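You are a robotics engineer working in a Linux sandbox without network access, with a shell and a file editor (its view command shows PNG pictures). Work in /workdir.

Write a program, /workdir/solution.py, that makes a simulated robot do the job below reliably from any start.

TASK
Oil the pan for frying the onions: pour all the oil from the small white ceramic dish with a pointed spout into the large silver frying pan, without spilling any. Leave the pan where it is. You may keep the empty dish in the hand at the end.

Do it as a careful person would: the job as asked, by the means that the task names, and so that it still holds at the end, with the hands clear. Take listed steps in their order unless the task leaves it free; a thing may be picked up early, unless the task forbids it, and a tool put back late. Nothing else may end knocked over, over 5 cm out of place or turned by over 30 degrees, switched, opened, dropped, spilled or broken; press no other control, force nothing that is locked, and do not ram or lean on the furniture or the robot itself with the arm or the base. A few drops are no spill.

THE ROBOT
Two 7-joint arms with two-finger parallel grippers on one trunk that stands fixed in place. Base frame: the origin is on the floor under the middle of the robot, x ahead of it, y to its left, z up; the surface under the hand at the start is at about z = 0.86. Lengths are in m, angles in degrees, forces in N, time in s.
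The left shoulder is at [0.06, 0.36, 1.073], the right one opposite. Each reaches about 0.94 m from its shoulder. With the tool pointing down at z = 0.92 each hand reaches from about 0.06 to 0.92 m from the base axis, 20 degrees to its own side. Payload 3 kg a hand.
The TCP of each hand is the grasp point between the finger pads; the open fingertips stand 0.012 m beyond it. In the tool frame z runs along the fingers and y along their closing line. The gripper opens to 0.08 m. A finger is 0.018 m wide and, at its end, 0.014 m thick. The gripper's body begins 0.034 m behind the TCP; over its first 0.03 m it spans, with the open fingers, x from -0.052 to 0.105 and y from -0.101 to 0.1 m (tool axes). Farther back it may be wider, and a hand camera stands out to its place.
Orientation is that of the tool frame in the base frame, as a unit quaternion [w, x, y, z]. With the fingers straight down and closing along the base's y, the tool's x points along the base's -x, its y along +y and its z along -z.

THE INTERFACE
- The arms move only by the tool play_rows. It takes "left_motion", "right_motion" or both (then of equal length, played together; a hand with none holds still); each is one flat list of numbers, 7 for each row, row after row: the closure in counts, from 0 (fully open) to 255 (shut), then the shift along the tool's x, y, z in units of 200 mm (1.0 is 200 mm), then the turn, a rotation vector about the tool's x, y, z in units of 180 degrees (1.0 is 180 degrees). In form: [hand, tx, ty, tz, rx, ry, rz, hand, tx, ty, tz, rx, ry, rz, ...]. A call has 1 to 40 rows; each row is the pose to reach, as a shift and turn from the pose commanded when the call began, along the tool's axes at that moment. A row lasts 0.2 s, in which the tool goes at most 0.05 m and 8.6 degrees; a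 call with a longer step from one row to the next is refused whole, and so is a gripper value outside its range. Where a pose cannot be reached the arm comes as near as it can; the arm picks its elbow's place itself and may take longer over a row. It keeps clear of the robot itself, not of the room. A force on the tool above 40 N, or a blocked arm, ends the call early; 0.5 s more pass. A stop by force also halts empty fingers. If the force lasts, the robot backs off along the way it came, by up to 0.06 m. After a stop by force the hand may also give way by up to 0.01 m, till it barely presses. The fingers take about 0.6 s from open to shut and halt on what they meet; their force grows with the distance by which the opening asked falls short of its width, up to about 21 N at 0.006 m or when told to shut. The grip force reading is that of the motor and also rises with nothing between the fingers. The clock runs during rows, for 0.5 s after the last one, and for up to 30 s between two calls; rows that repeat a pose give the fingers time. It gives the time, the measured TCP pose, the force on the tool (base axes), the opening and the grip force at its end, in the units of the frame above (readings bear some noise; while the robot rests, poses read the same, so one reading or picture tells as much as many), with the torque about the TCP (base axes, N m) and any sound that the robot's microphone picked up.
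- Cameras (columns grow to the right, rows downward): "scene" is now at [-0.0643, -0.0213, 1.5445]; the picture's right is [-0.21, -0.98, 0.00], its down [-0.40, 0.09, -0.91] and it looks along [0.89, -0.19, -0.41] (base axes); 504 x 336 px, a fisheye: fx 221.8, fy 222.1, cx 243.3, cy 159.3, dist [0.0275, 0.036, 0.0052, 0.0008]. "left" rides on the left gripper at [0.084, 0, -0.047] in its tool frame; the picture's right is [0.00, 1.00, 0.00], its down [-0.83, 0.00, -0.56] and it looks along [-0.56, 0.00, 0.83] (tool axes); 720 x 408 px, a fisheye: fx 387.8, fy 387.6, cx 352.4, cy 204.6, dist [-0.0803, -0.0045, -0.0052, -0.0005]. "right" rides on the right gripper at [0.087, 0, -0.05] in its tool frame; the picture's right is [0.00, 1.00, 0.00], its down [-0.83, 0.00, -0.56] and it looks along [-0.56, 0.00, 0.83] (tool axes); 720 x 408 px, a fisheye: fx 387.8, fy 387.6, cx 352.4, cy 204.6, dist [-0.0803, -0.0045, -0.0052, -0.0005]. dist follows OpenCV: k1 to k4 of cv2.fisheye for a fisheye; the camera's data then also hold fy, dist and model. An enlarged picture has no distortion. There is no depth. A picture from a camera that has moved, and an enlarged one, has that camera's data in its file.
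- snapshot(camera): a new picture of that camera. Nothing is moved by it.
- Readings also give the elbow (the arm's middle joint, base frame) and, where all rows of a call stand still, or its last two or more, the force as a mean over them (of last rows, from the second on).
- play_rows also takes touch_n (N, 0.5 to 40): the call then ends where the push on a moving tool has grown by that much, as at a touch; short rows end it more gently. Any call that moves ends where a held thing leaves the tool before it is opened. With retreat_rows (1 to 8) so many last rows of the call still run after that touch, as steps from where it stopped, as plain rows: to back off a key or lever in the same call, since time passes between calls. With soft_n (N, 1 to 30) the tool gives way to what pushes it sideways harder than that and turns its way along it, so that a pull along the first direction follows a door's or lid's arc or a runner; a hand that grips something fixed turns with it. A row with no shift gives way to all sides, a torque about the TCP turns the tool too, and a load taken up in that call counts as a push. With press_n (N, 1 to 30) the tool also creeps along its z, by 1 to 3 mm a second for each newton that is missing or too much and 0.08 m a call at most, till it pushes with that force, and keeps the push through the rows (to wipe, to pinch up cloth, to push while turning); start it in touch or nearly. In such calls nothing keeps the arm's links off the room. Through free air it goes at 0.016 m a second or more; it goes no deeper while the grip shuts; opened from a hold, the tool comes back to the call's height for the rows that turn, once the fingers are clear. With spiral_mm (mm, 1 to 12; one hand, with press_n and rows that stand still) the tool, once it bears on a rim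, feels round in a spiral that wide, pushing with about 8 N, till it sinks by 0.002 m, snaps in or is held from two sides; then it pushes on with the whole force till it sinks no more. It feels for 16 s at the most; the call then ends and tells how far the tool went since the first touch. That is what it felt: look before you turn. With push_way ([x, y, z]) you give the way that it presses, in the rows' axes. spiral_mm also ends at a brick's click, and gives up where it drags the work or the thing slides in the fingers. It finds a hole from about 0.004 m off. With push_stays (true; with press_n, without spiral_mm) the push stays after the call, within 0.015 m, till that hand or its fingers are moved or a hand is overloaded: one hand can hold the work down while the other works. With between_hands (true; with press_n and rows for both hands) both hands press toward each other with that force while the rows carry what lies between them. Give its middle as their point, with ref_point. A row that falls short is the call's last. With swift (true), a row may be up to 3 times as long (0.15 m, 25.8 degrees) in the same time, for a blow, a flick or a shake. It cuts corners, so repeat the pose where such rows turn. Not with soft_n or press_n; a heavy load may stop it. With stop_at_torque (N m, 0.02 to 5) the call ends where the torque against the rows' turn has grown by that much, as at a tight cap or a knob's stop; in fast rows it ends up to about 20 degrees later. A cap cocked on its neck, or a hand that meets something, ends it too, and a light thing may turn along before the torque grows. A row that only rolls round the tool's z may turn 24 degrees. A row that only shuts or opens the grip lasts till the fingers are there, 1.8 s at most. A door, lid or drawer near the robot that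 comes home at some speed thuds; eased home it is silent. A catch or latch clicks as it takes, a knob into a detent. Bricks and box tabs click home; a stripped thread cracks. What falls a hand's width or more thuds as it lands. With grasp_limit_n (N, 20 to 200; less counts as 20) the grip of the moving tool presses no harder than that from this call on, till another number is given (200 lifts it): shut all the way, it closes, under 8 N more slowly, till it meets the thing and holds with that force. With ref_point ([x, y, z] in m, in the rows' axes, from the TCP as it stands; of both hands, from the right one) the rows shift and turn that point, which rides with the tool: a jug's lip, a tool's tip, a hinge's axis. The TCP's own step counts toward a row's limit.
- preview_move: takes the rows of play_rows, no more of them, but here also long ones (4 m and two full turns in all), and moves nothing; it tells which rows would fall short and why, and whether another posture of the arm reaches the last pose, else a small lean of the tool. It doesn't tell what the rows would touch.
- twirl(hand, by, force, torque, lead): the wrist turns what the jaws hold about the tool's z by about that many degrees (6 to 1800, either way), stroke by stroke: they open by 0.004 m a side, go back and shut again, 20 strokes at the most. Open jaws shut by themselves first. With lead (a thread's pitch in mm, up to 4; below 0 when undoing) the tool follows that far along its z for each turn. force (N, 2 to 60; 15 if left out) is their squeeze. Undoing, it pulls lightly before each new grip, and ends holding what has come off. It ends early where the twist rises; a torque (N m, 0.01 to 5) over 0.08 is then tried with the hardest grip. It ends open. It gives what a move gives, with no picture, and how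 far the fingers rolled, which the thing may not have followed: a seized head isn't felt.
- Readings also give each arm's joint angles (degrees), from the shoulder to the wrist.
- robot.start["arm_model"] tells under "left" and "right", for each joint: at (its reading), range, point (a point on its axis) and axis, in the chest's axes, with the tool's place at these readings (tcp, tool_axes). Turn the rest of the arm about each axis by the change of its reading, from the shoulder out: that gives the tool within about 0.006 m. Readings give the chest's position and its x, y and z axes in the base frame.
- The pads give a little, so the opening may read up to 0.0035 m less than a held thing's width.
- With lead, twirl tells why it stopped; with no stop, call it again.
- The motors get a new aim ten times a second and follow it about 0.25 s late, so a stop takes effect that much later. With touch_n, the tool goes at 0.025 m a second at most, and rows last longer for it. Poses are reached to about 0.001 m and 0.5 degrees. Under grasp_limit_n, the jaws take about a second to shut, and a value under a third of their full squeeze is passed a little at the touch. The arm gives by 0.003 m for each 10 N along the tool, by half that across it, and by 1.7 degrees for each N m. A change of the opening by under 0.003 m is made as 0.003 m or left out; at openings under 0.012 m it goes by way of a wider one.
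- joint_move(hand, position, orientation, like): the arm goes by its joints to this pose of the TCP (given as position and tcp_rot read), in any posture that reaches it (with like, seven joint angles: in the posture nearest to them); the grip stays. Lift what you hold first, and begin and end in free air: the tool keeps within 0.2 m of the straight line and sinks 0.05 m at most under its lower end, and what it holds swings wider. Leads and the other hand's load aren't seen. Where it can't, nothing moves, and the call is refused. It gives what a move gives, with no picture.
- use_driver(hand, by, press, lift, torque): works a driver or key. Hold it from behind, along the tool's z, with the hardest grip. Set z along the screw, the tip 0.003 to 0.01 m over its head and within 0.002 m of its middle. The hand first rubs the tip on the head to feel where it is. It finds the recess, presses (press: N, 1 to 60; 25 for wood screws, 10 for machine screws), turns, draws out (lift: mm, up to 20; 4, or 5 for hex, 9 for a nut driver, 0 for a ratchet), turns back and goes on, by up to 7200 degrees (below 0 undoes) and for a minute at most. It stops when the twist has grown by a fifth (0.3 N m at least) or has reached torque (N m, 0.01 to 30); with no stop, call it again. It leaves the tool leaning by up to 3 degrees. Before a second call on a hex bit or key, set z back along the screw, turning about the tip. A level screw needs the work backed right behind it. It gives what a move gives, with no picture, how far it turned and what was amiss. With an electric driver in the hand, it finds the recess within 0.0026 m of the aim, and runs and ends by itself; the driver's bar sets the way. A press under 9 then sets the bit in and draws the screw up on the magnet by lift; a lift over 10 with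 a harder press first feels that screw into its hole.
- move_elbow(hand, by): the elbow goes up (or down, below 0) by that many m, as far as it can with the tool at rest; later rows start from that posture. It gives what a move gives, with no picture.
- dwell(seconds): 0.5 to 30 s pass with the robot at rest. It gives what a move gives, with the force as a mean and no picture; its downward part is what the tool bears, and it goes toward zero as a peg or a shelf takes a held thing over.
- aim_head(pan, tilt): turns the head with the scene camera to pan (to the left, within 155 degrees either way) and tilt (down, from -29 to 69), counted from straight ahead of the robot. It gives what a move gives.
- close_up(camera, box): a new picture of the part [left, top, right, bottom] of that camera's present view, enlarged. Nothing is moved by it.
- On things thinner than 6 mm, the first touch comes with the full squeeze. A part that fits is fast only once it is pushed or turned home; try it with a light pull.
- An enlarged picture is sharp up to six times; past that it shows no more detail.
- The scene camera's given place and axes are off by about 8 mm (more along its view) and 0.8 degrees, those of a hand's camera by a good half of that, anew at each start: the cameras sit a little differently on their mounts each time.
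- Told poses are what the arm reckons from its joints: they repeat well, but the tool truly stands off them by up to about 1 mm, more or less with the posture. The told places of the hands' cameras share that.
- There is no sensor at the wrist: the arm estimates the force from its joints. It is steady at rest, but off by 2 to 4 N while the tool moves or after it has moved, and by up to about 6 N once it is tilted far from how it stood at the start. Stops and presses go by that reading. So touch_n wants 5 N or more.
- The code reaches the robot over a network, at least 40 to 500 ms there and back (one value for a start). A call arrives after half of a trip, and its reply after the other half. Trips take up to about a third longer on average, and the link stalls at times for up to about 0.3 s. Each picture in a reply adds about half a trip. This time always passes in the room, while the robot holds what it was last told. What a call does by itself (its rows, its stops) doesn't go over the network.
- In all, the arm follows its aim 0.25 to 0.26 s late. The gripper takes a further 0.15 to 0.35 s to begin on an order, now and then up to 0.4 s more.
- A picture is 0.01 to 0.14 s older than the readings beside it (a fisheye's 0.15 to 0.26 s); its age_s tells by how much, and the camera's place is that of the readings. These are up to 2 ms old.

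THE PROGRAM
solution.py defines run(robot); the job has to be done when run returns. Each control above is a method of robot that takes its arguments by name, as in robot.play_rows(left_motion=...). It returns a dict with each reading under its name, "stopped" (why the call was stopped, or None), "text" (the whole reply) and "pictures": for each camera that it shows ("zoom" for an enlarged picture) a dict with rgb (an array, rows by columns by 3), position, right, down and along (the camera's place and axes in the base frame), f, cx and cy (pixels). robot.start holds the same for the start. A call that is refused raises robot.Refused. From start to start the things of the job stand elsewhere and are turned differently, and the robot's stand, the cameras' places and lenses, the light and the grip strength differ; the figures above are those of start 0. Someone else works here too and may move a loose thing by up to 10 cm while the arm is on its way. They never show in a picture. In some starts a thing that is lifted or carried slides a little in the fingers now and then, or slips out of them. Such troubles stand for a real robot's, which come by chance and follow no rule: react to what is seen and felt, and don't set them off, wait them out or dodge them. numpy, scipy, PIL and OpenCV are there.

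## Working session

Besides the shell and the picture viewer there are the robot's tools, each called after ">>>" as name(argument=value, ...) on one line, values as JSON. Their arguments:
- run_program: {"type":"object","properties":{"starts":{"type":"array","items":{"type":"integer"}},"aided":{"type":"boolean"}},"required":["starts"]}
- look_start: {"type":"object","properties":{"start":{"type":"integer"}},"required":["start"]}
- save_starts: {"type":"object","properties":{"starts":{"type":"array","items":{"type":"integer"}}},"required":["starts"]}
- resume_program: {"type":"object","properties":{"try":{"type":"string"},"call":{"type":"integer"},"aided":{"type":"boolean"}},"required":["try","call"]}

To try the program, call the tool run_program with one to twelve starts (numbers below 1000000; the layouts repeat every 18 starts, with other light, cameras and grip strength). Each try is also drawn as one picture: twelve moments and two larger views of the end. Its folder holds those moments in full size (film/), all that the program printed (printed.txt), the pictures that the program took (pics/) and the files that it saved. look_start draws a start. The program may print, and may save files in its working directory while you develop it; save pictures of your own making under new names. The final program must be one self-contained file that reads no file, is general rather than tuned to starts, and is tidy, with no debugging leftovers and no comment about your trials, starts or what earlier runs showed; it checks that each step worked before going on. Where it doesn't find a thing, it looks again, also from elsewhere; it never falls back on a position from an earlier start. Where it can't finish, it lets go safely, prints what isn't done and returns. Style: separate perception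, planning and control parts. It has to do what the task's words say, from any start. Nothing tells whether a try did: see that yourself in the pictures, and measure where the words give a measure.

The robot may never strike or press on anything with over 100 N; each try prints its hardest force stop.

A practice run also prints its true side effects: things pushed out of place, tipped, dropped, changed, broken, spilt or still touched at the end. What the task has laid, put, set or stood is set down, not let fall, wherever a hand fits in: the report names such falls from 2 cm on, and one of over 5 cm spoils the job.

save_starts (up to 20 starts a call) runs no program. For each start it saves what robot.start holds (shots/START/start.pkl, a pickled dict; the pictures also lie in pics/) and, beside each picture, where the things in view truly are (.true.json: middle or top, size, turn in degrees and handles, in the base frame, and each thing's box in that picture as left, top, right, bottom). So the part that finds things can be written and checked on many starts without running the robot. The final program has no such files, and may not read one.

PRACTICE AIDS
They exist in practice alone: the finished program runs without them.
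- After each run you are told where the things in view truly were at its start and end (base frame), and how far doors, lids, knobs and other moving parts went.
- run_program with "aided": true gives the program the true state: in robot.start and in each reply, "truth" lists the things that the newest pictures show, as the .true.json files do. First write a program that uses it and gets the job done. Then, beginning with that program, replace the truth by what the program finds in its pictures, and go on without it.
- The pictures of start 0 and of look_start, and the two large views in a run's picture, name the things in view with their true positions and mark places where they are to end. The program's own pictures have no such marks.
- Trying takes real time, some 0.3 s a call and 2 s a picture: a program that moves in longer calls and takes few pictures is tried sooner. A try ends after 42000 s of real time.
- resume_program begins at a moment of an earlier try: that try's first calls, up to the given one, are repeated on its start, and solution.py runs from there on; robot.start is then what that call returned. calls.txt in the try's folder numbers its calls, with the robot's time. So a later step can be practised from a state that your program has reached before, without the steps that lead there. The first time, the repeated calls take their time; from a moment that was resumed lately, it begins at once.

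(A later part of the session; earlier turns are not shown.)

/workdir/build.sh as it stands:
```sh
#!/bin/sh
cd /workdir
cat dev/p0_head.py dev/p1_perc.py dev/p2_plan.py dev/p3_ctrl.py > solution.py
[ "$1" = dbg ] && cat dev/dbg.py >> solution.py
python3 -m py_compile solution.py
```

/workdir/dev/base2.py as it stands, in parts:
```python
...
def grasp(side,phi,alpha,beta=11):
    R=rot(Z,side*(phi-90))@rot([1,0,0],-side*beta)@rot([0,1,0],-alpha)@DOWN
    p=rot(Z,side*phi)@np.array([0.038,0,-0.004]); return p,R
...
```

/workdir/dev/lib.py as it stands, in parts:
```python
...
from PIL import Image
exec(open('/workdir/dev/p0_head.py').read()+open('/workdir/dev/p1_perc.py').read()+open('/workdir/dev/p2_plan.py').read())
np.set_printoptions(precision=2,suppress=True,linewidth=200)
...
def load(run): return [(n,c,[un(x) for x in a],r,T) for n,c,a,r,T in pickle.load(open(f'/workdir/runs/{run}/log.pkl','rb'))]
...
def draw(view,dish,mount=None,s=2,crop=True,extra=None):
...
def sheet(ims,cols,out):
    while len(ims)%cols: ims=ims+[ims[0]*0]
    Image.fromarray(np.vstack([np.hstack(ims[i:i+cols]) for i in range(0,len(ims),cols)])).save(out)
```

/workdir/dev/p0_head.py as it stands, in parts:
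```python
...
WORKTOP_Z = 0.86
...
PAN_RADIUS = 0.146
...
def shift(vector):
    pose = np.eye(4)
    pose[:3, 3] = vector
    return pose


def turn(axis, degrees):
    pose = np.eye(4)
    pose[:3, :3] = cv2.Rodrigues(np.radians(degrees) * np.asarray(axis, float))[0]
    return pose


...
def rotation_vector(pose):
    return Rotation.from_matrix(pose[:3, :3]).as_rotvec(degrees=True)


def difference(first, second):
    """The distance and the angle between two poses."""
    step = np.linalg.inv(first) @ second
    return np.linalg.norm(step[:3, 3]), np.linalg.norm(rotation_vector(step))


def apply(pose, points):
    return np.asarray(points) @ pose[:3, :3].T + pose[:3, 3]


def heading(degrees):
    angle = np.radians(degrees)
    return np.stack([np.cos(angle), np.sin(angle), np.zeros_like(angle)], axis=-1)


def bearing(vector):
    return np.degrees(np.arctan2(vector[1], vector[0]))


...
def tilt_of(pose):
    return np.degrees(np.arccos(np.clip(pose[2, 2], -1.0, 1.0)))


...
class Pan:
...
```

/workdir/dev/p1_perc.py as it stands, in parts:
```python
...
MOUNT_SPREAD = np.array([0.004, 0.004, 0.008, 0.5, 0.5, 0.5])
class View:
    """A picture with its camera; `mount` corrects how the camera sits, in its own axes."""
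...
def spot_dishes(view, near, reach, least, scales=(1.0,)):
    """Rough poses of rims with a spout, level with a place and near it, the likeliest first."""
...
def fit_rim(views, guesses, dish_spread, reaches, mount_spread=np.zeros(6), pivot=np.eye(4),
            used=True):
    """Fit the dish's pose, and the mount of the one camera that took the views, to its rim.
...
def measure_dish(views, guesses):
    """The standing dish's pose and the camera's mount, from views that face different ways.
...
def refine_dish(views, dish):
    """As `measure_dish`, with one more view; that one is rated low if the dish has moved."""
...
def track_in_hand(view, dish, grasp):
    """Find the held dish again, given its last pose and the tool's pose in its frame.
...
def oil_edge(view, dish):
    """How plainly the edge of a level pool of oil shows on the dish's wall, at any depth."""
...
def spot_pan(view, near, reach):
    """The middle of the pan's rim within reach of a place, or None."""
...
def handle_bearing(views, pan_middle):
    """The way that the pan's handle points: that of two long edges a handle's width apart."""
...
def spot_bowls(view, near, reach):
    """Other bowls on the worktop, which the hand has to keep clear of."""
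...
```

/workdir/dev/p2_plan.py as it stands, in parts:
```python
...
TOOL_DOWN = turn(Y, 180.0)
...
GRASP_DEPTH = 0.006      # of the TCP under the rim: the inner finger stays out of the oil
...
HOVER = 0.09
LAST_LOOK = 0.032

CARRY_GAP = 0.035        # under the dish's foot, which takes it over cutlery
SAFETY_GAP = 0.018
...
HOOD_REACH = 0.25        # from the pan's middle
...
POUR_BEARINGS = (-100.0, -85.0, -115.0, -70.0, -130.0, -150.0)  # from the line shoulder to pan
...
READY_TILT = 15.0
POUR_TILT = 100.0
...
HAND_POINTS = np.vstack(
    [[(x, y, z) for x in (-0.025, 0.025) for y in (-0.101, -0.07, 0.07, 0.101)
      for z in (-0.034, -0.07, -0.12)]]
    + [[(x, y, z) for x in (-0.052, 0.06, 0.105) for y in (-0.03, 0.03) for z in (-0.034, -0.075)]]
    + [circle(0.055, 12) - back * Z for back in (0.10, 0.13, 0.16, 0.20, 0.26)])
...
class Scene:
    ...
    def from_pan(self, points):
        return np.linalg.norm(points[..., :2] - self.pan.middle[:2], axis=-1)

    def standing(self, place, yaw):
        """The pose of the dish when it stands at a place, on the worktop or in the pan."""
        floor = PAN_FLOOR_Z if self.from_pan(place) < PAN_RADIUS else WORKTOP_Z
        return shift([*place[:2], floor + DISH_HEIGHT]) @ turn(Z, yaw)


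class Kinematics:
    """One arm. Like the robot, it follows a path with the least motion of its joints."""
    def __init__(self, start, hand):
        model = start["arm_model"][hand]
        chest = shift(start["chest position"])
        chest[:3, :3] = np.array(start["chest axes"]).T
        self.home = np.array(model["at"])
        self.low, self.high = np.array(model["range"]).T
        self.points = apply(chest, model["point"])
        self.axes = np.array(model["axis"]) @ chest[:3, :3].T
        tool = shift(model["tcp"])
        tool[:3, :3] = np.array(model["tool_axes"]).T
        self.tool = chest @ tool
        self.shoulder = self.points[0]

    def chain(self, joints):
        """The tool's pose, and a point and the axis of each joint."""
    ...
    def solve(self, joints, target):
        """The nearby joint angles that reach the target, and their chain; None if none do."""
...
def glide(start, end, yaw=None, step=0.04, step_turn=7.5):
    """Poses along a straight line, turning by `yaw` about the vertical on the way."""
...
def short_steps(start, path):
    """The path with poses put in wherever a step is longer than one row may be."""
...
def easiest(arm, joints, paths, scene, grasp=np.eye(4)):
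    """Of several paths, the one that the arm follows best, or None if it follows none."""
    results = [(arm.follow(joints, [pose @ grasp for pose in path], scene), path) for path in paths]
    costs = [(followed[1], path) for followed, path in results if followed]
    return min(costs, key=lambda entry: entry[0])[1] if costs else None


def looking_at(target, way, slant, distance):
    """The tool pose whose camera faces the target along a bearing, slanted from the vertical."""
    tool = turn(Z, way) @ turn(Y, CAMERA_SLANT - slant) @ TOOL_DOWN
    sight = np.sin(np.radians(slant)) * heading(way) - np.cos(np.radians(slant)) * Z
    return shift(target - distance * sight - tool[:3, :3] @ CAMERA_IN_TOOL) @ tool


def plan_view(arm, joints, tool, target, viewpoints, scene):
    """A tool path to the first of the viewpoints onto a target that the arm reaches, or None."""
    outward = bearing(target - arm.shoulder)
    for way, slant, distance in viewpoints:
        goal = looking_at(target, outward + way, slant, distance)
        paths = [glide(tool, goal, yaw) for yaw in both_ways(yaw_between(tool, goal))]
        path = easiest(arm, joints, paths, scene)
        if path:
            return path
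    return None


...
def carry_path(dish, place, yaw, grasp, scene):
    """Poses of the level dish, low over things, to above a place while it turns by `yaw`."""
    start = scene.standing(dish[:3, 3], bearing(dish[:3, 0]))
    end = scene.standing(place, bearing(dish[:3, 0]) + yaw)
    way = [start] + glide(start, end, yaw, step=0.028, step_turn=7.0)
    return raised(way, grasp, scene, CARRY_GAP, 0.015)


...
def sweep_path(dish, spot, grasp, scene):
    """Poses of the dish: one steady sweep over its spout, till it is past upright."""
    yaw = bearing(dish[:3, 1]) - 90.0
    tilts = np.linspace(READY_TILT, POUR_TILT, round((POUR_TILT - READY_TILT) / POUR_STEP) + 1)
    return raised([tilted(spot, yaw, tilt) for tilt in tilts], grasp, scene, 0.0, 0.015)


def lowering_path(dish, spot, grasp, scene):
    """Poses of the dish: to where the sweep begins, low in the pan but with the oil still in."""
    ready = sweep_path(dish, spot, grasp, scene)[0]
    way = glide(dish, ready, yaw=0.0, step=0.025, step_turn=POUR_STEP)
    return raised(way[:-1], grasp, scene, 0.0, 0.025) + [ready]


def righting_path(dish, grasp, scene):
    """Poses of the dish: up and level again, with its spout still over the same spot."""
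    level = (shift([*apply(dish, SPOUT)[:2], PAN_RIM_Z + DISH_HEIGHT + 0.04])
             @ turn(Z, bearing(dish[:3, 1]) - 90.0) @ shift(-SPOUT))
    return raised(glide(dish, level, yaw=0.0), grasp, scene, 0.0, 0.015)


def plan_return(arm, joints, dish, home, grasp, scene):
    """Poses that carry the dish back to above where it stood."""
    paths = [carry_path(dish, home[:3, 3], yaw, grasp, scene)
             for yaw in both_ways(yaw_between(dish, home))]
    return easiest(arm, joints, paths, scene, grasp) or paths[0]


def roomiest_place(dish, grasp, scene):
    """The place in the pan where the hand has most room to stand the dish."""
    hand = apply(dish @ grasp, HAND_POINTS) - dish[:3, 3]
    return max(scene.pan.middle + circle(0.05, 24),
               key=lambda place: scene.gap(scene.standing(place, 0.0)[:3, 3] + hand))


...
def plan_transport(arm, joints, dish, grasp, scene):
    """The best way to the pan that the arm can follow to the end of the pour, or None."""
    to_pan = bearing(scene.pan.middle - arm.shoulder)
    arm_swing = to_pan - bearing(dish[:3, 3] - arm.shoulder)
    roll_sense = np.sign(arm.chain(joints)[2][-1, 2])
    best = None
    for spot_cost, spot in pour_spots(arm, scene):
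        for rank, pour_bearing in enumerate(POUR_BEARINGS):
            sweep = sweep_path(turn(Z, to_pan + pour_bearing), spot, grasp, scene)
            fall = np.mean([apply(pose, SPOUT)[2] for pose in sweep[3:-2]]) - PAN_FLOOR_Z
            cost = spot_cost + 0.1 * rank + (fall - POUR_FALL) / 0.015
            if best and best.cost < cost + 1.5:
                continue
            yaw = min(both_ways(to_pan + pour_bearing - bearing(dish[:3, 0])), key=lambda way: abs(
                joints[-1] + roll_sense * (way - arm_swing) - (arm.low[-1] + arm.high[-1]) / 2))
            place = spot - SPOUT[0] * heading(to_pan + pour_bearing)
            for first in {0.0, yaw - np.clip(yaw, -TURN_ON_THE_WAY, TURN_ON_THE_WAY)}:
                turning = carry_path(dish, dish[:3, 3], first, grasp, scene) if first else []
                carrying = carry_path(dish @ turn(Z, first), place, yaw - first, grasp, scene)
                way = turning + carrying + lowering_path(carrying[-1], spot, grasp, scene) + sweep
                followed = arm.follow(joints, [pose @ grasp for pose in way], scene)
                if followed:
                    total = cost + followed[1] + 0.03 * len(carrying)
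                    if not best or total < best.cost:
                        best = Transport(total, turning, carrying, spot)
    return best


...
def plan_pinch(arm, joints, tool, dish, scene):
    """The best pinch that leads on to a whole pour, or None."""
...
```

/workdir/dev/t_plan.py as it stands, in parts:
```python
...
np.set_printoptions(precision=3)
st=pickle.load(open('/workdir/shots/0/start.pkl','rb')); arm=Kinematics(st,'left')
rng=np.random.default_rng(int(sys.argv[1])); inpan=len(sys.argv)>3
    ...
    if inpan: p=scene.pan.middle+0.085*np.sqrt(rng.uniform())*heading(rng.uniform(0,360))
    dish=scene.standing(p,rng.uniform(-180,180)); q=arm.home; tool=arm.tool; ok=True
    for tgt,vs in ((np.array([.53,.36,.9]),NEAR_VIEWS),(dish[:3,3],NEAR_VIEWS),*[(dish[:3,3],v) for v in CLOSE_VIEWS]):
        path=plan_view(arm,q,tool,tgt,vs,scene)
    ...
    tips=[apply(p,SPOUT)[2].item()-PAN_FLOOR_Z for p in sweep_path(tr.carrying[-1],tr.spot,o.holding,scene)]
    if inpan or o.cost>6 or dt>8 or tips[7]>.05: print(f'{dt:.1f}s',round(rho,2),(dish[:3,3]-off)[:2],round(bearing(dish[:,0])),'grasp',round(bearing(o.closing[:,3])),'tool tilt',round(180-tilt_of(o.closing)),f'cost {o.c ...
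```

```bash
cd /workdir && cat > dev/p3_ctrl.py <<'E'
# ----------------------------------------------------------------------------------------
# Control
# ----------------------------------------------------------------------------------------

OPEN, AJAR, SHUT = 0, 160, 255  # closures; ajar is 0.03 m open
WALL_OPENING = (0.0015, 0.010)  # what the gripper reads with the dish's wall in it
WELL_SEEN = 0.5                 # the share of the rim that has to lie on edges
OIL_SEEN = 0.09                 # the step in colour at the edge of the oil
MOST_SINK = 0.007               # of the dish in the fingers, before it is gripped anew
DRAIN_ROWS = 14
ATTEMPTS = 8
REGRIPS = 3

MAKING_WAY = shift([0.38, -0.45, 1.18]) @ TOOL_DOWN  # the right hand, out of the head's sight
HEAD_AIMS = ((0.0, 40.0), (-25.0, 40.0), (25.0, 40.0))
SEARCH_OFFSETS = ((0.47, 0.0), (0.47, -0.22), (0.47, 0.22), (0.59, 0.0))  # from the left shoulder

# Viewpoints: the bearing from the line shoulder to target, the slant, and the distance.
# Each list goes from the best view to the one that is easiest to reach.
WATCH_VIEWS = ((-72.0, 57.0, 0.48), (-40.0, 57.0, 0.48), (0.0, 57.0, 0.48))
WIDE_VIEWS = ((0.0, 15.0, 0.42), (0.0, 35.0, 0.40))
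NEAR_VIEWS = ((0.0, 25.0, 0.30), (0.0, 40.0, 0.30), (0.0, 50.0, 0.32))
BOWL_VIEWS = ((0.0, 34.0, 0.48), (0.0, 45.0, 0.50))
CLOSE_VIEWS = (((45.0, 15.0, 0.24), (35.0, 35.0, 0.23), (20.0, 45.0, 0.24)),
               ((-45.0, 38.0, 0.22), (-30.0, 45.0, 0.24), (-15.0, 50.0, 0.26)))


class Halt(Exception):
    """The job can't go on; the message says why."""


class Again(Exception):
    """The dish stands free again, or has moved, and has to be found and taken anew."""


class Arm:
    """One arm's controls, in terms of poses, with its newest readings and its camera."""

    def __init__(self, robot, name):
        self.robot, self.name = robot, name
        self.model = Kinematics(robot.start, name)
        self.readings = robot.start
        self.closure = OPEN
        self.mount = np.zeros(6)

    @property
    def tool(self):
        w, x, y, z = self.readings[f"{self.name}_tcp_rot"]
        pose = shift(self.readings[f"{self.name}_position"])
        pose[:3, :3] = Rotation.from_quat([x, y, z, w]).as_matrix()
        return pose

    @property
    def joints(self):
        return np.array(self.readings[f"{self.name}_joint angles"])

    @property
    def opening(self):
        return self.readings[f"{self.name}_grip_width"]

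    def view(self):
        return View(self.robot.snapshot(camera=self.name)["pictures"][self.name], self.mount)

    def rows(self, path):
        back = np.linalg.inv(self.tool)
        steps = [back @ pose for pose in path]
        return [float(number) for step in steps for number in
                (self.closure, *step[:3, 3] / 0.2, *rotation_vector(step) / 180.0)]

    def play(self, path, closure=None, **options):
        """Follow the tool poses, a row each; tells whether the tool came to the last one."""
        self.closure = self.closure if closure is None else closure
        path = short_steps(self.tool, path)
        for first in range(0, len(path), 40):
            part = path[first:first + 40]
            motion = {f"{self.name}_motion": self.rows(part)}
            self.readings = self.robot.play_rows(**motion, **options)
            distance, angle = difference(self.tool, part[-1])
            if self.readings["stopped"] or distance > 0.004 or angle > 2.0:
                return False
        return True

    def go(self, pose, step=0.04, **options):
        return self.play(glide(self.tool, pose, step=step), **options)

    def grip(self, closure):
        self.play([self.tool] * 4, closure)

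    def look(self, target, viewpoints, scene):
        """The empty hand's view of a target, or None if it gets to none of the viewpoints."""
        path = plan_view(self.model, self.joints, self.tool, target, viewpoints, scene)
        return self.view() if path and self.play(path, OPEN) else None

    def withdraw(self):
        """Open the empty hand and take it straight up, clear of everything."""
        if self.closure == SHUT:
            self.grip(AJAR)
        rise = CLEAR_Z - apply(self.tool, np.vstack([HAND_POINTS, np.zeros(3)]))[:, 2].min()
        if rise > 0.0:
            self.go(shift(rise * Z) @ self.tool, step=0.025)


class Job:
    def __init__(self, robot):
        self.robot = robot
        self.left, self.right = Arm(robot, "left"), Arm(robot, "right")
        self.hand, self.watcher = self.left, self.right
        self.scene = None
        self.pan_seen = None    # where the watching hand's camera last saw the pan
        self.views = []         # of the dish where it now stands
        self.last_place = None  # of the dish
        self.home = None        # where the dish last stood on the worktop
        self.grasp = None       # the tool's pose in the dish's frame, while it is held
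        self.regrips = 0
        self.poured = False

    def do(self):
        self.find_pan()
        for _ in range(ATTEMPTS):
            try:
                self.pick(self.find_dish())
                if not self.poured:
                    self.pour(self.bring())
                self.hold_clear()
                return
            except Again as reason:
                print(f"Starting again: {reason}.")
                self.hand.withdraw()
        raise Halt("the dish could not be taken and kept in the hand")

    # Finding the pan

    def head_view(self):
        return View(self.robot.snapshot(camera="scene")["pictures"]["scene"])

    def find_pan(self):
        if not self.right.go(MAKING_WAY):
            raise Halt("the right arm could not make way")
        for pan, tilt in HEAD_AIMS:
            self.robot.aim_head(pan=pan, tilt=tilt)
            overview = self.head_view()
            middle = spot_pan(overview, 0.6 * heading(pan), 0.45)
            if middle is None:
                middle = spot_pan(self.right.view(), 0.6 * heading(pan), 0.45)
            if middle is None:
                continue
            self.scene = Scene(Pan(middle, 0.0))
            side_view = self.watch_pan()
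            if self.pan_seen is not None:
                agree = np.linalg.norm(self.pan_seen - middle) < 0.04
                middle = (middle + self.pan_seen) / 2 if agree else self.pan_seen
                views = [overview, side_view] if agree else [side_view]
                self.scene.pan = Pan(middle, handle_bearing(views, middle))
                return
        raise Halt("the pan was not found")

    def watch_pan(self):
        """Post the idle hand beside the pan, with its camera on it; gives that view."""
        view = self.watcher.look(self.scene.pan.middle, WATCH_VIEWS, self.scene)
        if view is None:
            raise Halt(f"the {self.watcher.name} arm could not get beside the pan")
        self.pan_seen = spot_pan(view, self.scene.pan.middle, 0.15)
        return view

    def pan_has_moved(self):
        """Look at the pan again, and follow it if someone has shifted it."""
        middle = self.scene.pan.middle
        for camera, before, tolerance in ((self.watcher.view, self.pan_seen, 0.012),
                                          (self.hand.view, middle, 0.03),
                                          (self.head_view, middle, 0.04)):
            view = camera()
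            seen = spot_pan(view, middle, 0.16)
            if seen is None or before is None:
                continue
            change = seen - before
            if np.linalg.norm(change) < tolerance:
                return False
            self.pan_seen = None if self.pan_seen is None else self.pan_seen + change
            handle = handle_bearing([view, self.head_view()], middle + change)
            self.scene.pan = Pan(middle + change, handle)
            return True
        raise Halt("the pan is no longer to be seen")

    # Finding the dish

    def use_nearer_hand(self, place):
        mine, other = (np.linalg.norm(place - arm.model.shoulder)
                       for arm in (self.hand, self.watcher))
        if other < mine:
            self.hand, self.watcher = self.watcher, self.hand
            self.watch_pan()

    def find_dish(self):
        """Look where the dish last was, then over the worktop and into the pan; and again."""
        searches = [(self.left.model.shoulder + [*offset, 0.0], WIDE_VIEWS, 0.33)
                    for offset in SEARCH_OFFSETS]
        searches.append((self.scene.pan.middle, NEAR_VIEWS, 0.2))
        if self.last_place is not None:
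            searches.insert(0, (self.last_place, NEAR_VIEWS, 0.2))
        for least in (0.42, 0.28):
            for place, viewpoints, reach in searches[:1] + searches:
                place = self.scene.standing(place, 0.0)[:3, 3]
                self.use_nearer_hand(place)
                survey = self.hand.look(place, viewpoints, self.scene)
                for guess in spot_dishes(survey, place, reach, least)[:2] if survey else []:
                    dish = self.look_closely(survey, guess)
                    if dish is not None:
                        return dish
        raise Halt("the dish was not found standing upright")

    def look_closely(self, survey, guess):
        """The dish's exact pose, or None if it isn't the dish or moves meanwhile."""
        place = self.scene.standing(guess[:3, 3], 0.0)[:3, 3]
        if self.scene.from_pan(place) > HOOD_REACH:
            self.find_bowls(place)
        views, guesses = [survey], [guess]
        for viewpoints in CLOSE_VIEWS:
            view = self.hand.look(place, viewpoints, self.scene)
            found = view and spot_dishes(view, place, 0.03, 0.3, (0.94, 1.0, 1.06))
            if not found or difference(found[0], guess)[0] > 0.03:
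                return None
            views.append(view)
            guesses.append(found[0])
        dish, mount, support = measure_dish(views, guesses)
        if support < WELL_SEEN or np.any(np.abs(mount) > 4 * MOUNT_SPREAD):
            return None
        self.hand.mount, self.views, self.last_place = mount, views, dish[:3, 3]
        return dish

    def find_bowls(self, place):
        view = self.hand.look(place + 0.17 * X, BOWL_VIEWS, self.scene)
        if view:
            self.scene.bowls = [
                bowl for bowl in spot_bowls(view, place, 0.35)
                if np.linalg.norm((bowl.middle - place)[:2]) > bowl.radius + 0.02]

    # Taking the dish

    def pick(self, dish):
        hand = self.hand
        self.pan_has_moved()
        pinch = plan_pinch(hand.model, hand.joints, hand.tool, dish, self.scene)
        if pinch is None:
            raise Halt("the hand has no way to take the dish and pour from it")
        if not hand.play(pinch.approach, AJAR):
            raise Again("the hand did not get over the dish")
        for back in (LAST_LOOK, 0.0):
            dish = self.confirm(dish)
            if not hand.go(dish @ pinch.closing @ shift(-back * Z), step=0.015):
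                raise Again("the fingers did not get round the dish's wall")
        dish = self.confirm(dish)
        hand.grip(SHUT)
        if not WALL_OPENING[0] < hand.opening < WALL_OPENING[1]:
            raise Again("the fingers did not close on the dish's wall")
        self.grasp = pinch.holding
        if self.scene.from_pan(dish[:3, 3]) > PAN_RADIUS:
            self.home = dish

    def confirm(self, dish):
        self.views.append(self.hand.view())
        dish, mount, support = refine_dish(self.views, dish)
        if support < WELL_SEEN:
            raise Again("the dish is no longer where it was")
        self.hand.mount = mount
        return dish

    # Holding the dish

    def held(self):
        return self.hand.tool @ np.linalg.inv(self.grasp)

    def move_dish(self, poses):
        """Lead the held dish through the poses; gives the view of how it sits in the hand then."""
        arrived = self.hand.play([pose @ self.grasp for pose in poses])
        self.last_place = self.held()[:3, 3]
        if self.hand.opening < WALL_OPENING[0]:
            self.grasp = None
            raise Again("the dish slipped out of the fingers")
        view = self.hand.view()
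        dish, support = track_in_hand(view, self.held(), self.grasp)
        distance, angle = difference(dish, self.held())
        if support > WELL_SEEN and (distance > 0.002 or angle > 2.5):
            self.grasp = np.linalg.inv(dish) @ self.hand.tool
        if not arrived:
            raise Halt("the arm was stopped with the dish in its hand")
        return view

    def carry(self, poses):
        self.move_dish(glide(self.held(), poses[0], step=0.012) + poses[1:])

    def check_grip(self):
        if self.grasp[2, 3] > MOST_SINK - GRASP_DEPTH and self.regrips < REGRIPS:
            self.regrips += 1
            self.set_down()
            raise Again("the dish slid in the fingers and was set down for a better grip")

    def plan(self):
        transport = plan_transport(
            self.hand.model, self.hand.joints, self.held(), self.grasp, self.scene)
        if transport is None:
            self.set_down()
            raise Again("the arm had no way to pour with that grip")
        return transport

    def bring(self):
        """Take the dish into the pan, still level; gives the spot to pour on."""
        self.pan_has_moved()
        transport = self.plan()
        self.carry(transport.turning or transport.carrying[:1])
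        self.check_grip()
        for _ in range(ATTEMPTS):
            transport = self.plan()
            self.carry(transport.turning + transport.carrying)
            if not self.pan_has_moved():
                self.check_grip()
                return transport.spot
        raise Halt("the pan does not stay in place")

    def pour(self, spot):
        """Tip the dish, let it drain and tip it back, till no oil is seen in it."""
        self.move_dish(lowering_path(self.held(), spot, self.grasp, self.scene))
        for _ in range(3):
            sweep = sweep_path(self.held(), spot, self.grasp, self.scene)
            self.move_dish(sweep + sweep[-1:] * DRAIN_ROWS)
            drained = tilt_of(self.held()) > POUR_TILT - 10.0
            view = self.move_dish(lowering_path(self.held(), spot, self.grasp, self.scene))
            self.poured = drained and oil_edge(view, self.held()) < OIL_SEEN
            if self.poured:
                return
        raise Halt("oil stays in the dish")

    def hold_clear(self):
        self.move_dish(righting_path(self.held(), self.grasp, self.scene))

    # Letting go

    def set_down(self, to_stay=False):
        """Stand the held dish where it came from, or in the pan if that is handier."""
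        if tilt_of(self.held()) > READY_TILT:
            self.hold_clear()
        dish, path = self.held(), None
        if self.home is not None and (to_stay or self.scene.from_pan(dish[:3, 3]) > PAN_RADIUS):
            path = plan_return(
                self.hand.model, self.hand.joints, dish, self.home, self.grasp, self.scene)
        self.carry(path or carry_path(
            dish, roomiest_place(dish, self.grasp, self.scene), 0.0, self.grasp, self.scene))
        dish = self.scene.standing(self.held()[:3, 3], bearing(self.held()[:3, 0]))
        self.hand.go(dish @ self.grasp, step=0.005, touch_n=6.0)
        self.hand.grip(AJAR)
        self.grasp = None

    def let_go(self):
        try:
            if self.grasp is not None:
                self.set_down(to_stay=True)
        except (Halt, Again) as trouble:
            print(f"The dish could not be put back: {trouble}.")
        if self.grasp is None:
            self.hand.withdraw()


def run(robot):
    job = Job(robot)
    try:
        job.do()
        print(f"Done: the oil is in the pan, and the empty dish is in the {job.hand.name} hand.")
    except (Halt, robot.Refused) as reason:
        missing = "the empty dish is not held clear" if job.poured else "the oil is not all poured"
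        print(f"Not done: {missing}, because {reason}.")
        job.let_go()
E
python3 - <<'E'
s=open('/workdir/dev/p2_plan.py').read()
s=s.replace("    return easiest(arm, joints, paths, scene, grasp) or paths[0]","    return easiest(arm, joints, paths, scene, grasp)")
s=s.replace('"""Poses that carry the dish back to above where it stood."""','"""Poses that carry the dish back to above where it stood, or None."""')
s=s.replace("        self.shoulder = self.points[0]\n","        self.shoulder = self.points[0]\n        self.side = np.sign(self.shoulder[1])  # bearings are given for the left arm, and mirrored\n")
s=s.replace("looking_at(target, outward + way, slant, distance)","looking_at(target, outward + arm.side * way, slant, distance)")
s=s.replace("for rank, pour_bearing in enumerate(POUR_BEARINGS):","for rank, pour_bearing in enumerate(to_pan + arm.side * np.array(POUR_BEARINGS)):")
s=s.replace("to_pan + pour_bearing","pour_bearing")
s=s.replace("LAST_LOOK = 0.032\n","LAST_LOOK = 0.032\nCLEAR_Z = WORKTOP_Z + 0.12\n")
open('/workdir/dev/p2_plan.py','w').write(s)
s=open('/workdir/dev/t_plan.py').read()
s=s.replace("arm=Kinematics(st,'left')","arm=Kinematics(st,'right' if len(sys.argv)>3 else 'left')").replace("(np.array([.53,.36,.9]),NEAR_VIEWS),","(np.array([.53,.36*arm.side,.9]),NEAR_VIEWS),").replace("q=arm.home; tool=arm.tool;","tool=MAKING_WAY if inpan else arm.tool; q=arm.solve(arm.home,arm.tool)[0]\n    for pp in glide(arm.tool,tool): q=arm.solve(q,pp)[0]\n    ok=True;").replace("if inpan or o.cost>6","if o.cost>9")
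open('/workdir/dev/t_plan.py','w').write(s)
E
./build.sh dbg; cd dev;  export OMP_NUM_THREADS=1; python3 t_plan.py 3 30 pan > /tmp/a.txt & python3 t_plan.py 2 30 pan; wait; echo; cat /tmp/a.txt
```

```text
0.9s 0.64 [ 0.628 -0.191] -142 grasp -120 tool tilt 0 cost 9.7 0.5 1.5 rows 11 13 fall [0.035 0.035 0.043 0.085]
0.3s 0.52 [ 0.525 -0.297] -34 grasp 75 tool tilt 15 cost 5.6 0.5 3.9 rows 15 13 fall [0.066 0.07  0.075 0.091]
5.0s 0.5 [ 0.511 -0.195] -109 grasp -120 tool tilt 0 cost 11.4 0.7 3.3 rows 15 13 fall [0.035 0.035 0.043 0.085]
1.2s 0.66 [ 0.632 -0.249] -98 grasp -60 tool tilt 15 cost 6.6 0.6 4.5 rows 27 13 fall [0.04  0.055 0.091 0.121]
0.1s 0.54 [ 0.614 -0.256] 102 grasp 60 tool tilt 15 cost 7.5 0.2 4.1 rows 0 6 fall [0.068 0.078 0.101 0.116]
0.7s 0.55 [ 0.632 -0.186] -159 grasp -105 tool tilt 0 cost 9.1 0.5 1.5 rows 8 13 fall [0.035 0.035 0.041 0.081]
4.0s 0.56 [ 0.537 -0.221] -71 grasp -90 tool tilt 0 cost 9.5 0.6 2.6 rows 23 13 fall [0.053 0.047 0.059 0.097]
2.3s 0.58 [ 0.651 -0.205] -105 grasp 135 tool tilt 0 cost 13.1 0.5 4.1 rows 28 13 fall [0.035 0.035 0.047 0.089]
0.2s 0.6 [ 0.63  -0.184] 168 grasp 105 tool tilt 0 cost 9.1 0.5 1.9 rows 0 14 fall [0.035 0.035 0.041 0.081]

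1.7s 0.53 [ 0.551 -0.217] 6 grasp 105 tool tilt 0 cost 9.2 0.3 2.2 rows 10 13 fall [0.035 0.035 0.041 0.081]
1.1s 0.49 [ 0.592 -0.27 ] 57 grasp 60 tool tilt 15 cost 7.4 0.5 4.4 rows 0 11 fall [0.068 0.078 0.101 0.116]
1.1s 0.61 [ 0.617 -0.209] -110 grasp -120 tool tilt 0 cost 9.9 0.6 1.6 rows 14 13 fall [0.035 0.035 0.043 0.085]
2.0s 0.47 [ 0.543 -0.232] 13 grasp 105 tool tilt 0 cost 9.6 0.3 2.7 rows 11 13 fall [0.035 0.035 0.041 0.081]
3.2s 0.6 [ 0.549 -0.197] -99 grasp -135 tool tilt 0 cost 10.5 0.6 1.6 rows 16 13 fall [0.035 0.035 0.047 0.089]
0.1s 0.5 [ 0.546 -0.283] 138 grasp -75 tool tilt 15 cost 4.9 0.4 3.2 rows 0 7 fall [0.066 0.07  0.075 0.091]
1.1s 0.54 [ 0.635 -0.232] -157 grasp -105 tool tilt 0 cost 9.2 0.5 2.0 rows 9 13 fall [0.035 0.035 0.041 0.081]
6.1s 0.46 [ 0.515 -0.197] -85 grasp 105 tool tilt 0 cost 11.0 0.6 3.8 rows 25 13 fall [0.035 0.035 0.041 0.081]
```

```bash
cd /workdir && sed -i 's|(fall - POUR_FALL) / 0.015|(fall - POUR_FALL) / 0.008|' dev/p2_plan.py && ./build.sh dbg && cat > dev/show.sh <<'E'
#!/bin/sh
# compact view of a run's debug log
grep -v -E "^#[0-9]+ t=[0-9.]+ (left|right) rows=[0-9]+ p=[^]]*\] w=0\.0(8|7|3|29)[0-9]* q=[^]]*\] *$" /workdir/runs/$1/dbg.txt | sed -E 's/array//g; s/ +/ /g; s/ mount \[[^]]*\]( \[[^]]*\])?//; s/the commanded pose.*//' | cut -c1-${2:-130}
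E
chmod +x dev/show.sh
```

```text
(no output)
```

>>> run_program(starts=[4,10,0], aided=true)

```text
start 4: the program ran to its end; ended at 123 s after 57 calls; force stops 0; side effects: none; picture: runs/013_start4/film.png
truly, at the start (base frame, m): oil dish middle [0.502, 0.365, 0.88], turned -33.0 degrees; frying pan middle [0.689, -0.107, 0.905], turned 50.0 degrees; oven temperature knob middle [0.432, -0.107, 0.811], turned to 0.0 degrees (shut 0.0, open 250.0); tablespoon middle [0.577, 0.166, 0.869], turned 31.0 degrees; oven mode knob middle [0.432, -0.222, 0.811], turned to 0.0 degrees (shut 0.0, open 120.0); onion bowl middle [0.785, 0.395, 0.895], turned -78.0 degrees
truly, at the end (base frame, m): oil dish middle [0.652, -0.154, 0.994], turned -144.0 degrees; frying pan middle [0.689, -0.107, 0.905], turned 50.0 degrees; oven temperature knob middle [0.432, -0.107, 0.811], turned to 0.0 degrees (shut 0.0, open 250.0); oven mode knob middle [0.432, -0.222, 0.811], turned to 0.0 degrees (shut 0.0, open 120.0); tablespoon middle [0.577, 0.166, 0.869], turned 31.0 degrees; front left ring knob middle [0.432, -0.338, 0.811], turned to 270.0 degrees (shut 270.0, open 0.0); top narrow drawer middle [0.65, 0.131, 0.735], slid to 0.0 (shut 0.0, open 0.38); back right ring knob middle [0.432, -0.482, 0.811], turned to 270.0 degrees (shut 270.0, open 0.0); back left ring knob middle [0.432, -0.41, 0.811], turned to 270.0 degrees (shut 270.0, open 0.0); front right ring knob middle [0.432, -0.554, 0.811], turned to 270.0 degrees (shut 270.0, open 0.0); hood filter flap middle [0.734, -0.332, 1.551], turned to 0.2 degrees (shut 0.0, open 80.0); hood light button middle [0.553, -0.448, 1.607], slid to -0.0 (shut 0.0, open 0.004); hood fan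 button middle [0.553, -0.55, 1.607], slid to -0.0 (shut 0.0, open 0.004)
truly, parts that move: oven temperature knob turns from 0 (shut) to 250 (open) degrees: 0 at the start, 0 to 0 on the way, 0 at the end; oven mode knob turns from 0 (shut) to 120 (open) degrees: 0 at the start, 0 to 0 on the way, 0 at the end; back right ring knob turns from 270 (shut) to 0 (open) degrees: 270 at the start, 270 to 270 on the way, 270 at the end; back left ring knob turns from 270 (shut) to 0 (open) degrees: 270 at the start, 270 to 270 on the way, 270 at the end; front right ring knob turns from 270 (shut) to 0 (open) degrees: 270 at the start, 270 to 270 on the way, 270 at the end; front left ring knob turns from 270 (shut) to 0 (open) degrees: 270 at the start, 270 to 270 on the way, 270 at the end; hood filter flap turns from 0 (shut) to 80 (open) degrees: 0.2 at the start, 0.2 to 0.2 on the way, 0.2 at the end; hood light button slides from 0 (shut) to 4 (open) mm: -0 at the start, -0 to -0 on the way, -0 at the end
Starting again: the dish slipped out of the fingers.
Done: the oil is in the pan, and the empty dish is in the left hand.

start 10: the program ran to its end; ended at 86 s after 51 calls; force stops 0; side effects: none; picture: runs/013_start10/film.png
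truly, at the start (base frame, m): oil dish middle [0.51, 0.373, 0.88], turned -173.0 degrees; frying pan middle [0.639, -0.107, 0.905], turned 50.0 degrees; tablespoon middle [0.527, 0.166, 0.869], turned 31.0 degrees; onion bowl middle [0.735, 0.395, 0.895], turned -78.0 degrees
truly, at the end (base frame, m): oil dish middle [0.617, -0.149, 0.981], turned -133.0 degrees; frying pan middle [0.639, -0.107, 0.905], turned 50.0 degrees; oven temperature knob middle [0.382, -0.107, 0.811], turned to 0.0 degrees (shut 0.0, open 250.0); oven mode knob middle [0.382, -0.222, 0.811], turned to 0.0 degrees (shut 0.0, open 120.0); tablespoon middle [0.527, 0.166, 0.869], turned 31.0 degrees; front left ring knob middle [0.382, -0.338, 0.811], turned to 270.0 degrees (shut 270.0, open 0.0); top narrow drawer middle [0.6, 0.131, 0.735], slid to 0.0 (shut 0.0, open 0.38); back left ring knob middle [0.382, -0.41, 0.811], turned to 270.0 degrees (shut 270.0, open 0.0); hood filter flap middle [0.684, -0.332, 1.551], turned to 0.2 degrees (shut 0.0, open 80.0); back right ring knob middle [0.382, -0.482, 0.811], turned to 270.0 degrees (shut 270.0, open 0.0); front right ring knob middle [0.382, -0.554, 0.811], turned to 270.0 degrees (shut 270.0, open 0.0); hood light button middle [0.503, -0.448, 1.607], slid to -0.0 (shut 0.0, open 0.004)
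truly, parts that move: back right ring knob turns from 270 (shut) to 0 (open) degrees: 270 at the start, 270 to 270 on the way, 270 at the end; back left ring knob turns from 270 (shut) to 0 (open) degrees: 270 at the start, 270 to 270 on the way, 270 at the end; front right ring knob turns from 270 (shut) to 0 (open) degrees: 270 at the start, 270 to 270 on the way, 270 at the end; front left ring knob turns from 270 (shut) to 0 (open) degrees: 270 at the start, 270 to 270 on the way, 270 at the end; oven mode knob turns from 0 (shut) to 120 (open) degrees: 0 at the start, 0 to 0 on the way, 0 at the end; hood light button slides from 0 (shut) to 4 (open) mm: -0 at the start, -0 to -0 on the way, -0 at the end; hood filter flap turns from 0 (shut) to 80 (open) degrees: 0.2 at the start, 0.2 to 0.2 on the way, 0.2 at the end; top narrow drawer slides from 0 (shut) to 380 (open) mm: 0 at the start, 0 to 0 on the way, 0 at the end
Starting again: the dish is no longer where it was.
Done: the oil is in the pan, and the empty dish is in the left hand.

start 0: the program ran to its end; ended at 58 s after 35 calls; force stops 0; side effects: none; picture: runs/013_start0/film.png
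truly, at the start (base frame, m): oil dish middle [0.463, 0.31, 0.88], turned -135.0 degrees; frying pan middle [0.639, -0.157, 0.905], turned 50.0 degrees; tablespoon middle [0.527, 0.116, 0.869], turned 31.0 degrees; hood filter flap middle [0.684, -0.382, 1.551], turned to 0.2 degrees (shut 0.0, open 80.0)
truly, at the end (base frame, m): oil dish middle [0.61, -0.231, 0.982], turned -149.0 degrees; frying pan middle [0.639, -0.157, 0.905], turned 50.0 degrees; oven temperature knob middle [0.382, -0.157, 0.811], turned to 0.0 degrees (shut 0.0, open 250.0); oven mode knob middle [0.382, -0.272, 0.811], turned to 0.0 degrees (shut 0.0, open 120.0); front left ring knob middle [0.382, -0.388, 0.811], turned to 270.0 degrees (shut 270.0, open 0.0); tablespoon middle [0.527, 0.116, 0.869], turned 31.0 degrees; top narrow drawer middle [0.6, 0.081, 0.735], slid to 0.0 (shut 0.0, open 0.38); back left ring knob middle [0.382, -0.46, 0.811], turned to 270.0 degrees (shut 270.0, open 0.0); back right ring knob middle [0.382, -0.532, 0.811], turned to 270.0 degrees (shut 270.0, open 0.0); front right ring knob middle [0.382, -0.604, 0.811], turned to 270.0 degrees (shut 270.0, open 0.0); hood fan button middle [0.503, -0.6, 1.607], slid to -0.0 (shut 0.0, open 0.004); hood light button middle [0.503, -0.498, 1.607], slid to -0.0 (shut 0.0, open 0.004); hood filter flap middle [0.684, -0.382, 1.551], turned to 0.2 degrees (shut 0.0, open 80.0)
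truly, parts that move: hood filter flap turns from 0 (shut) to 80 (open) degrees: 0.2 at the start, 0.2 to 0.2 on the way, 0.2 at the end; back left ring knob turns from 270 (shut) to 0 (open) degrees: 270 at the start, 270 to 270 on the way, 270 at the end; front left ring knob turns from 270 (shut) to 0 (open) degrees: 270 at the start, 270 to 270 on the way, 270 at the end; back right ring knob turns from 270 (shut) to 0 (open) degrees: 270 at the start, 270 to 270 on the way, 270 at the end; front right ring knob turns from 270 (shut) to 0 (open) degrees: 270 at the start, 270 to 270 on the way, 270 at the end; oven mode knob turns from 0 (shut) to 120 (open) degrees: 0 at the start, 0 to 0 on the way, 0 at the end; hood light button slides from 0 (shut) to 4 (open) mm: -0 at the start, -0 to -0 on the way, -0 at the end; hood fan button slides from 0 (shut) to 4 (open) mm: -0 at the start, -0 to -0 on the way, -0 at the end
Done: the oil is in the pan, and the empty dish is in the left hand.
```

```bash
cd /workdir && dev/show.sh 013_start4; echo; dev/show.sh 013_start10 | sed -n '5,22p'; echo; dev/show.sh 013_start0 | tail -14
```

```text
 spot_pan [ 0.6 -0.176 0.921]
 spot_pan [ 0.628 -0.192 0.921]
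 handle_bearing 50.0
 spot_dishes [(([0.504, 0.368]), -36)]
 spot_bowls [0.788 0.394]/0.076 [0.818 0.592]/0.096 [0.929 0.445]/0.056 [0.893 0.307]/0.056
 spot_dishes [(([0.504, 0.37 ]), -36)]
 spot_dishes [(([0.5 , 0.364]), -30)]
 measure_dish [0.498 0.368 0.9 ] -33 sup 0.67 err [-0.297 0.415 0.025] yaw 0 tilt 0/0
 spot_pan [ 0.632 -0.19 0.921]
 plan_pinch 4.0 at -90 tilt 15
 refine_dish sup 0.93 moved [1.034 0.584] err [ 0.221 -0.435 0.202] yaw 1 tilt 0/0
 refine_dish sup 0.85 moved [0.127 0.337] err [ 0.209 -0.452 0.319] yaw 1 tilt 0/0
 refine_dish sup 0.87 moved [0.211 0.115] err [ 0.052 -0.346 0.414] yaw 1 tilt 0/0
#21 t=39.8 left rows=4 p=[0.4783, 0.3358, 0.8947] w=0.0043 q=[ -6 -5 8 161 -20 10 -12] 
 spot_pan [ 0.628 -0.19 0.921]
#23 t=42.8 left rows=6 p=[0.4787, 0.3354, 0.9281] w=0.0041 q=[ -2 -11 6 161 -12 17 -19] 
 track_in_hand sup 0.89 moved [0.868 0.699] depth 6.1 tilt 1 err [ 1.34 -0.188 -0.263] yaw 0 tilt 1/1
#25 t=47.0 left rows=27 p=[0.5112, 0.1934, 0.9302] w=0.0 q=[ 12 -2 8 150 -2 16 -46] stopped in row 12 (left hand): the held thing 
 spot_dishes [(([0.537, 0.244]), -48)]
 spot_bowls [0.923 0.444]/0.056 [0.779 0.393]/0.076 [0.809 0.594]/0.092 [ 0.593 -0.102]/0.096 [0.884 0.306]/0.060
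 spot_dishes [(([0.535, 0.244]), -48)]
 spot_dishes [(([0.537, 0.242]), -48)]
 measure_dish [0.535 0.244 0.9 ] -47 sup 0.96 err [ 0.031 -0.787 -0.028] yaw -0 tilt 0/0
 spot_pan [ 0.632 -0.19 0.921]
 plan_pinch 11.4 at -90 tilt 15
 refine_dish sup 0.99 moved [0.073 0.379] err [ 0.114 -0.75 0.013] yaw 0 tilt 0/0
 refine_dish sup 0.72 moved [0.075 0.135] err [ 0.06 -0.783 0.017] yaw 0 tilt 0/0
 refine_dish sup 0.78 moved [0.052 0.067] err [ 0.04 -0.832 0.038] yaw 0 tilt 0/0
#43 t=95.1 left rows=4 p=[0.5079, 0.2189, 0.8945] w=0.0043 q=[ 0 2 15 152 -22 13 -11] 
 spot_pan [ 0.632 -0.19 0.921]
#45 t=97.8 left rows=6 p=[0.508, 0.2187, 0.9288] w=0.0041 q=[ 1 -3 16 152 -12 18 -19] 
 track_in_hand sup 0.80 moved [1.315 0.627] depth 5.2 tilt 1 err [ 1.299 0.026 -0.08 ] yaw 1 tilt 1/0
#47 t=103.8 left rows=22 p=[0.6366, -0.1214, 1.0095] w=0.0041 q=[ 13 40 33 79 -10 58 -102] 
 track_in_hand sup 0.79 moved [2.107 1.72 ] depth 6.5 tilt 0 err [3.054 0.548 0.678] yaw 2 tilt 0/0
 spot_pan [ 0.628 -0.19 0.921]
#50 t=107.1 left rows=6 p=[0.633, -0.1234, 1.0117] w=0.0041 q=[ 20 36 27 83 -22 54 -95] 
 track_in_hand sup 0.78 moved [0.555 1.094] depth 6.4 tilt 16 err [2.862 0.846 2.054] yaw 3 tilt 16/15
#52 t=114.5 left rows=29 p=[0.5889, -0.156, 1.0271] w=0.0041 q=[ 61 42 -2 86 -92 86 -56] 
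 track_in_hand sup 0.96 moved [2.341 1.786] depth 5.7 tilt 101 err [ 1.436 -0.78 0.714] yaw -6 tilt 101/100
#54 t=119.7 left rows=18 p=[0.6338, -0.1215, 1.013] w=0.0041 q=[ 20 35 26 84 -21 53 -94] 
 track_in_hand sup 0.80 moved [0.335 0.704] depth 5.5 tilt 15 err [ 0.235 -0.386 -0.161] yaw 0 tilt 15/15
 oil_edge 0.05785980261862278
#56 t=122.3 left rows=5 p=[0.6338, -0.1212, 1.0076] w=0.0041 q=[ 14 39 32 80 -8 56 -101] 
 track_in_hand sup 0.67 moved [1.195 5.441] depth 6.1 tilt 0 err [ 1.645 0.338 -0.152] yaw 7 tilt 0/0

 spot_bowls [0.76 0.586]/0.092 [0.877 0.445]/0.056 [0.733 0.391]/0.072 [0.841 0.307]/0.056
 spot_dishes [(([0.516, 0.374]), -168)]
 spot_dishes [(([0.512, 0.372]), -174)]
 measure_dish [0.515 0.374 0.9 ] -173 sup 0.88 err [ 0.429 0.225 -0.003] yaw 0 tilt 0/0
 spot_pan [ 0.57 -0.186 0.921]
 plan_pinch 3.8 at -90 tilt 15
 refine_dish sup 0.83 moved [0.236 0.113] err [ 0.287 0.046 -0.015] yaw 0 tilt 0/0
 refine_dish sup 0.66 moved [0.2 0.225] err [ 0.147 -0.08 -0.001] yaw 0 tilt 0/0
 refine_dish sup 0.48 moved [0.179 0.102] err [0.242 0.08 0.011] yaw -0 tilt 0/0
 spot_dishes [(([0.515, 0.378]), -168)]
 spot_bowls [0.76 0.59]/0.092 [0.874 0.446]/0.056 [0.733 0.395]/0.072 [0.838 0.311]/0.056
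 spot_dishes [(([0.515, 0.374]), -174)]
 spot_dishes [(([0.521, 0.376]), 180)]
 measure_dish [0.516 0.373 0.9 ] -173 sup 0.82 err [ 1.065 -0.038 0.086] yaw -0 tilt 0/0
 spot_pan [ 0.57 -0.186 0.921]
 plan_pinch 3.8 at -90 tilt 15
 refine_dish sup 0.81 moved [0.305 0.052] err [0.838 0.165 0.136] yaw -0 tilt 0/0
 refine_dish sup 0.76 moved [0.074 0.35 ] err [0.835 0.117 0.207] yaw 0 tilt 0/0

#23 t=34.8 left rows=6 p=[0.4482, 0.3451, 0.9285] w=0.0043 q=[ 40 -15 -44 154 6 41 -159] 
 track_in_hand sup 0.88 moved [1.087 0.59 ] depth 6.9 tilt 1 err [ 0.009 0.047 -0.482] yaw -1 tilt 1/0
#25 t=41.5 left rows=28 p=[0.6085, -0.1933, 0.9374] w=0.0043 q=[ 54 51 -19 65 32 66 -137] 
 track_in_hand sup 0.82 moved [0.648 3.165] depth 6.0 tilt 3 err [ 1.442 -0.079 -0.421] yaw -1 tilt 3/3
 spot_pan [ 0.572 -0.262 0.921]
#28 t=43.8 left rows=6 p=[0.6058, -0.1933, 0.9227] w=0.0043 q=[ 66 49 -29 74 23 52 -133] 
 track_in_hand sup 0.82 moved [0.684 0.778] depth 5.4 tilt 14 err [ 1.216 -0.093 -0.374] yaw -1 tilt 14/14
#30 t=50.6 left rows=29 p=[0.5476, -0.2277, 0.9939] w=0.0043 q=[108 83 -76 80 -20 52 -91] 
 track_in_hand sup 0.91 moved [0.61 1.231] depth 5.6 tilt 99 err [ 1.072 -0.354 -0.206] yaw 6 tilt 99/99
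#32 t=55.2 left rows=18 p=[0.606, -0.1929, 0.9227] w=0.0043 q=[ 66 49 -28 75 23 52 -133] 
 track_in_hand sup 0.81 moved [0.424 0.957] depth 6.1 tilt 14 err [ 0.944 -0.66 -0.377] yaw -1 tilt 14/14
 oil_edge 0.04118723887950182
#34 t=57.4 left rows=6 p=[0.6061, -0.1925, 0.9948] w=0.0043 q=[ 58 46 -24 65 31 68 -136] 
 track_in_hand sup 0.89 moved [0.535 1.069] depth 6.2 tilt 1 err [ 1.643 -0.201 -0.911] yaw -1 tilt 1/1
```

```bash
cd /workdir/dev && cat > t_mov.py <<'E'
from lib import *
import glob,os
rng=np.random.default_rng(0); S={k:[] for k in range(3)}; F={k:[] for k in range(3)}; ims=[]
for run in sorted(glob.glob('/workdir/runs/01[23]_*')):
    es=[e for e in load(os.path.basename(run)) if e[0]=='refine_dish']
    for i,e in enumerate(es):
        views,d=e[2]; k=len(views)-4
        S[k].append(e[3][2])
        if e[3][2]<0.68: ims.append(draw(views[-1],e[3][0],e[3][1]))
        for dist in (0.008,0.015,0.03,0.06):
            w=shift(dist*heading(rng.uniform(0,360)))@d@turn(Z,rng.uniform(-20,20))
            seen,_,sup=fit_rim(views[-1:],[w],[0.003,0.003,0.0005,0.01,0.01,3.0],(8,5,3))
            F[k].append((sup[0] if difference(seen,w)[0]<0.005 else 0))
for k in S: print(k,np.sort(S[k])[:6],'false',np.sort(F[k])[-8:])
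sheet([i[::2,::2] for i in ims[:6]],min(len(ims),6),'/tmp/m.png')
E
python3 t_mov.py
```

```text
0 [0.79 0.81 0.83 0.86 0.86 0.87] false [0.3  0.31 0.32 0.33 0.34 0.36 0.36 0.4 ]
1 [0.66 0.67 0.72 0.75 0.76 0.76] false [0.32 0.34 0.34 0.34 0.36 0.36 0.37 0.42]
2 [0.48 0.64 0.73 0.75 0.78 0.8 ] false [0.33 0.33 0.34 0.35 0.37 0.38 0.58 0.82]
```

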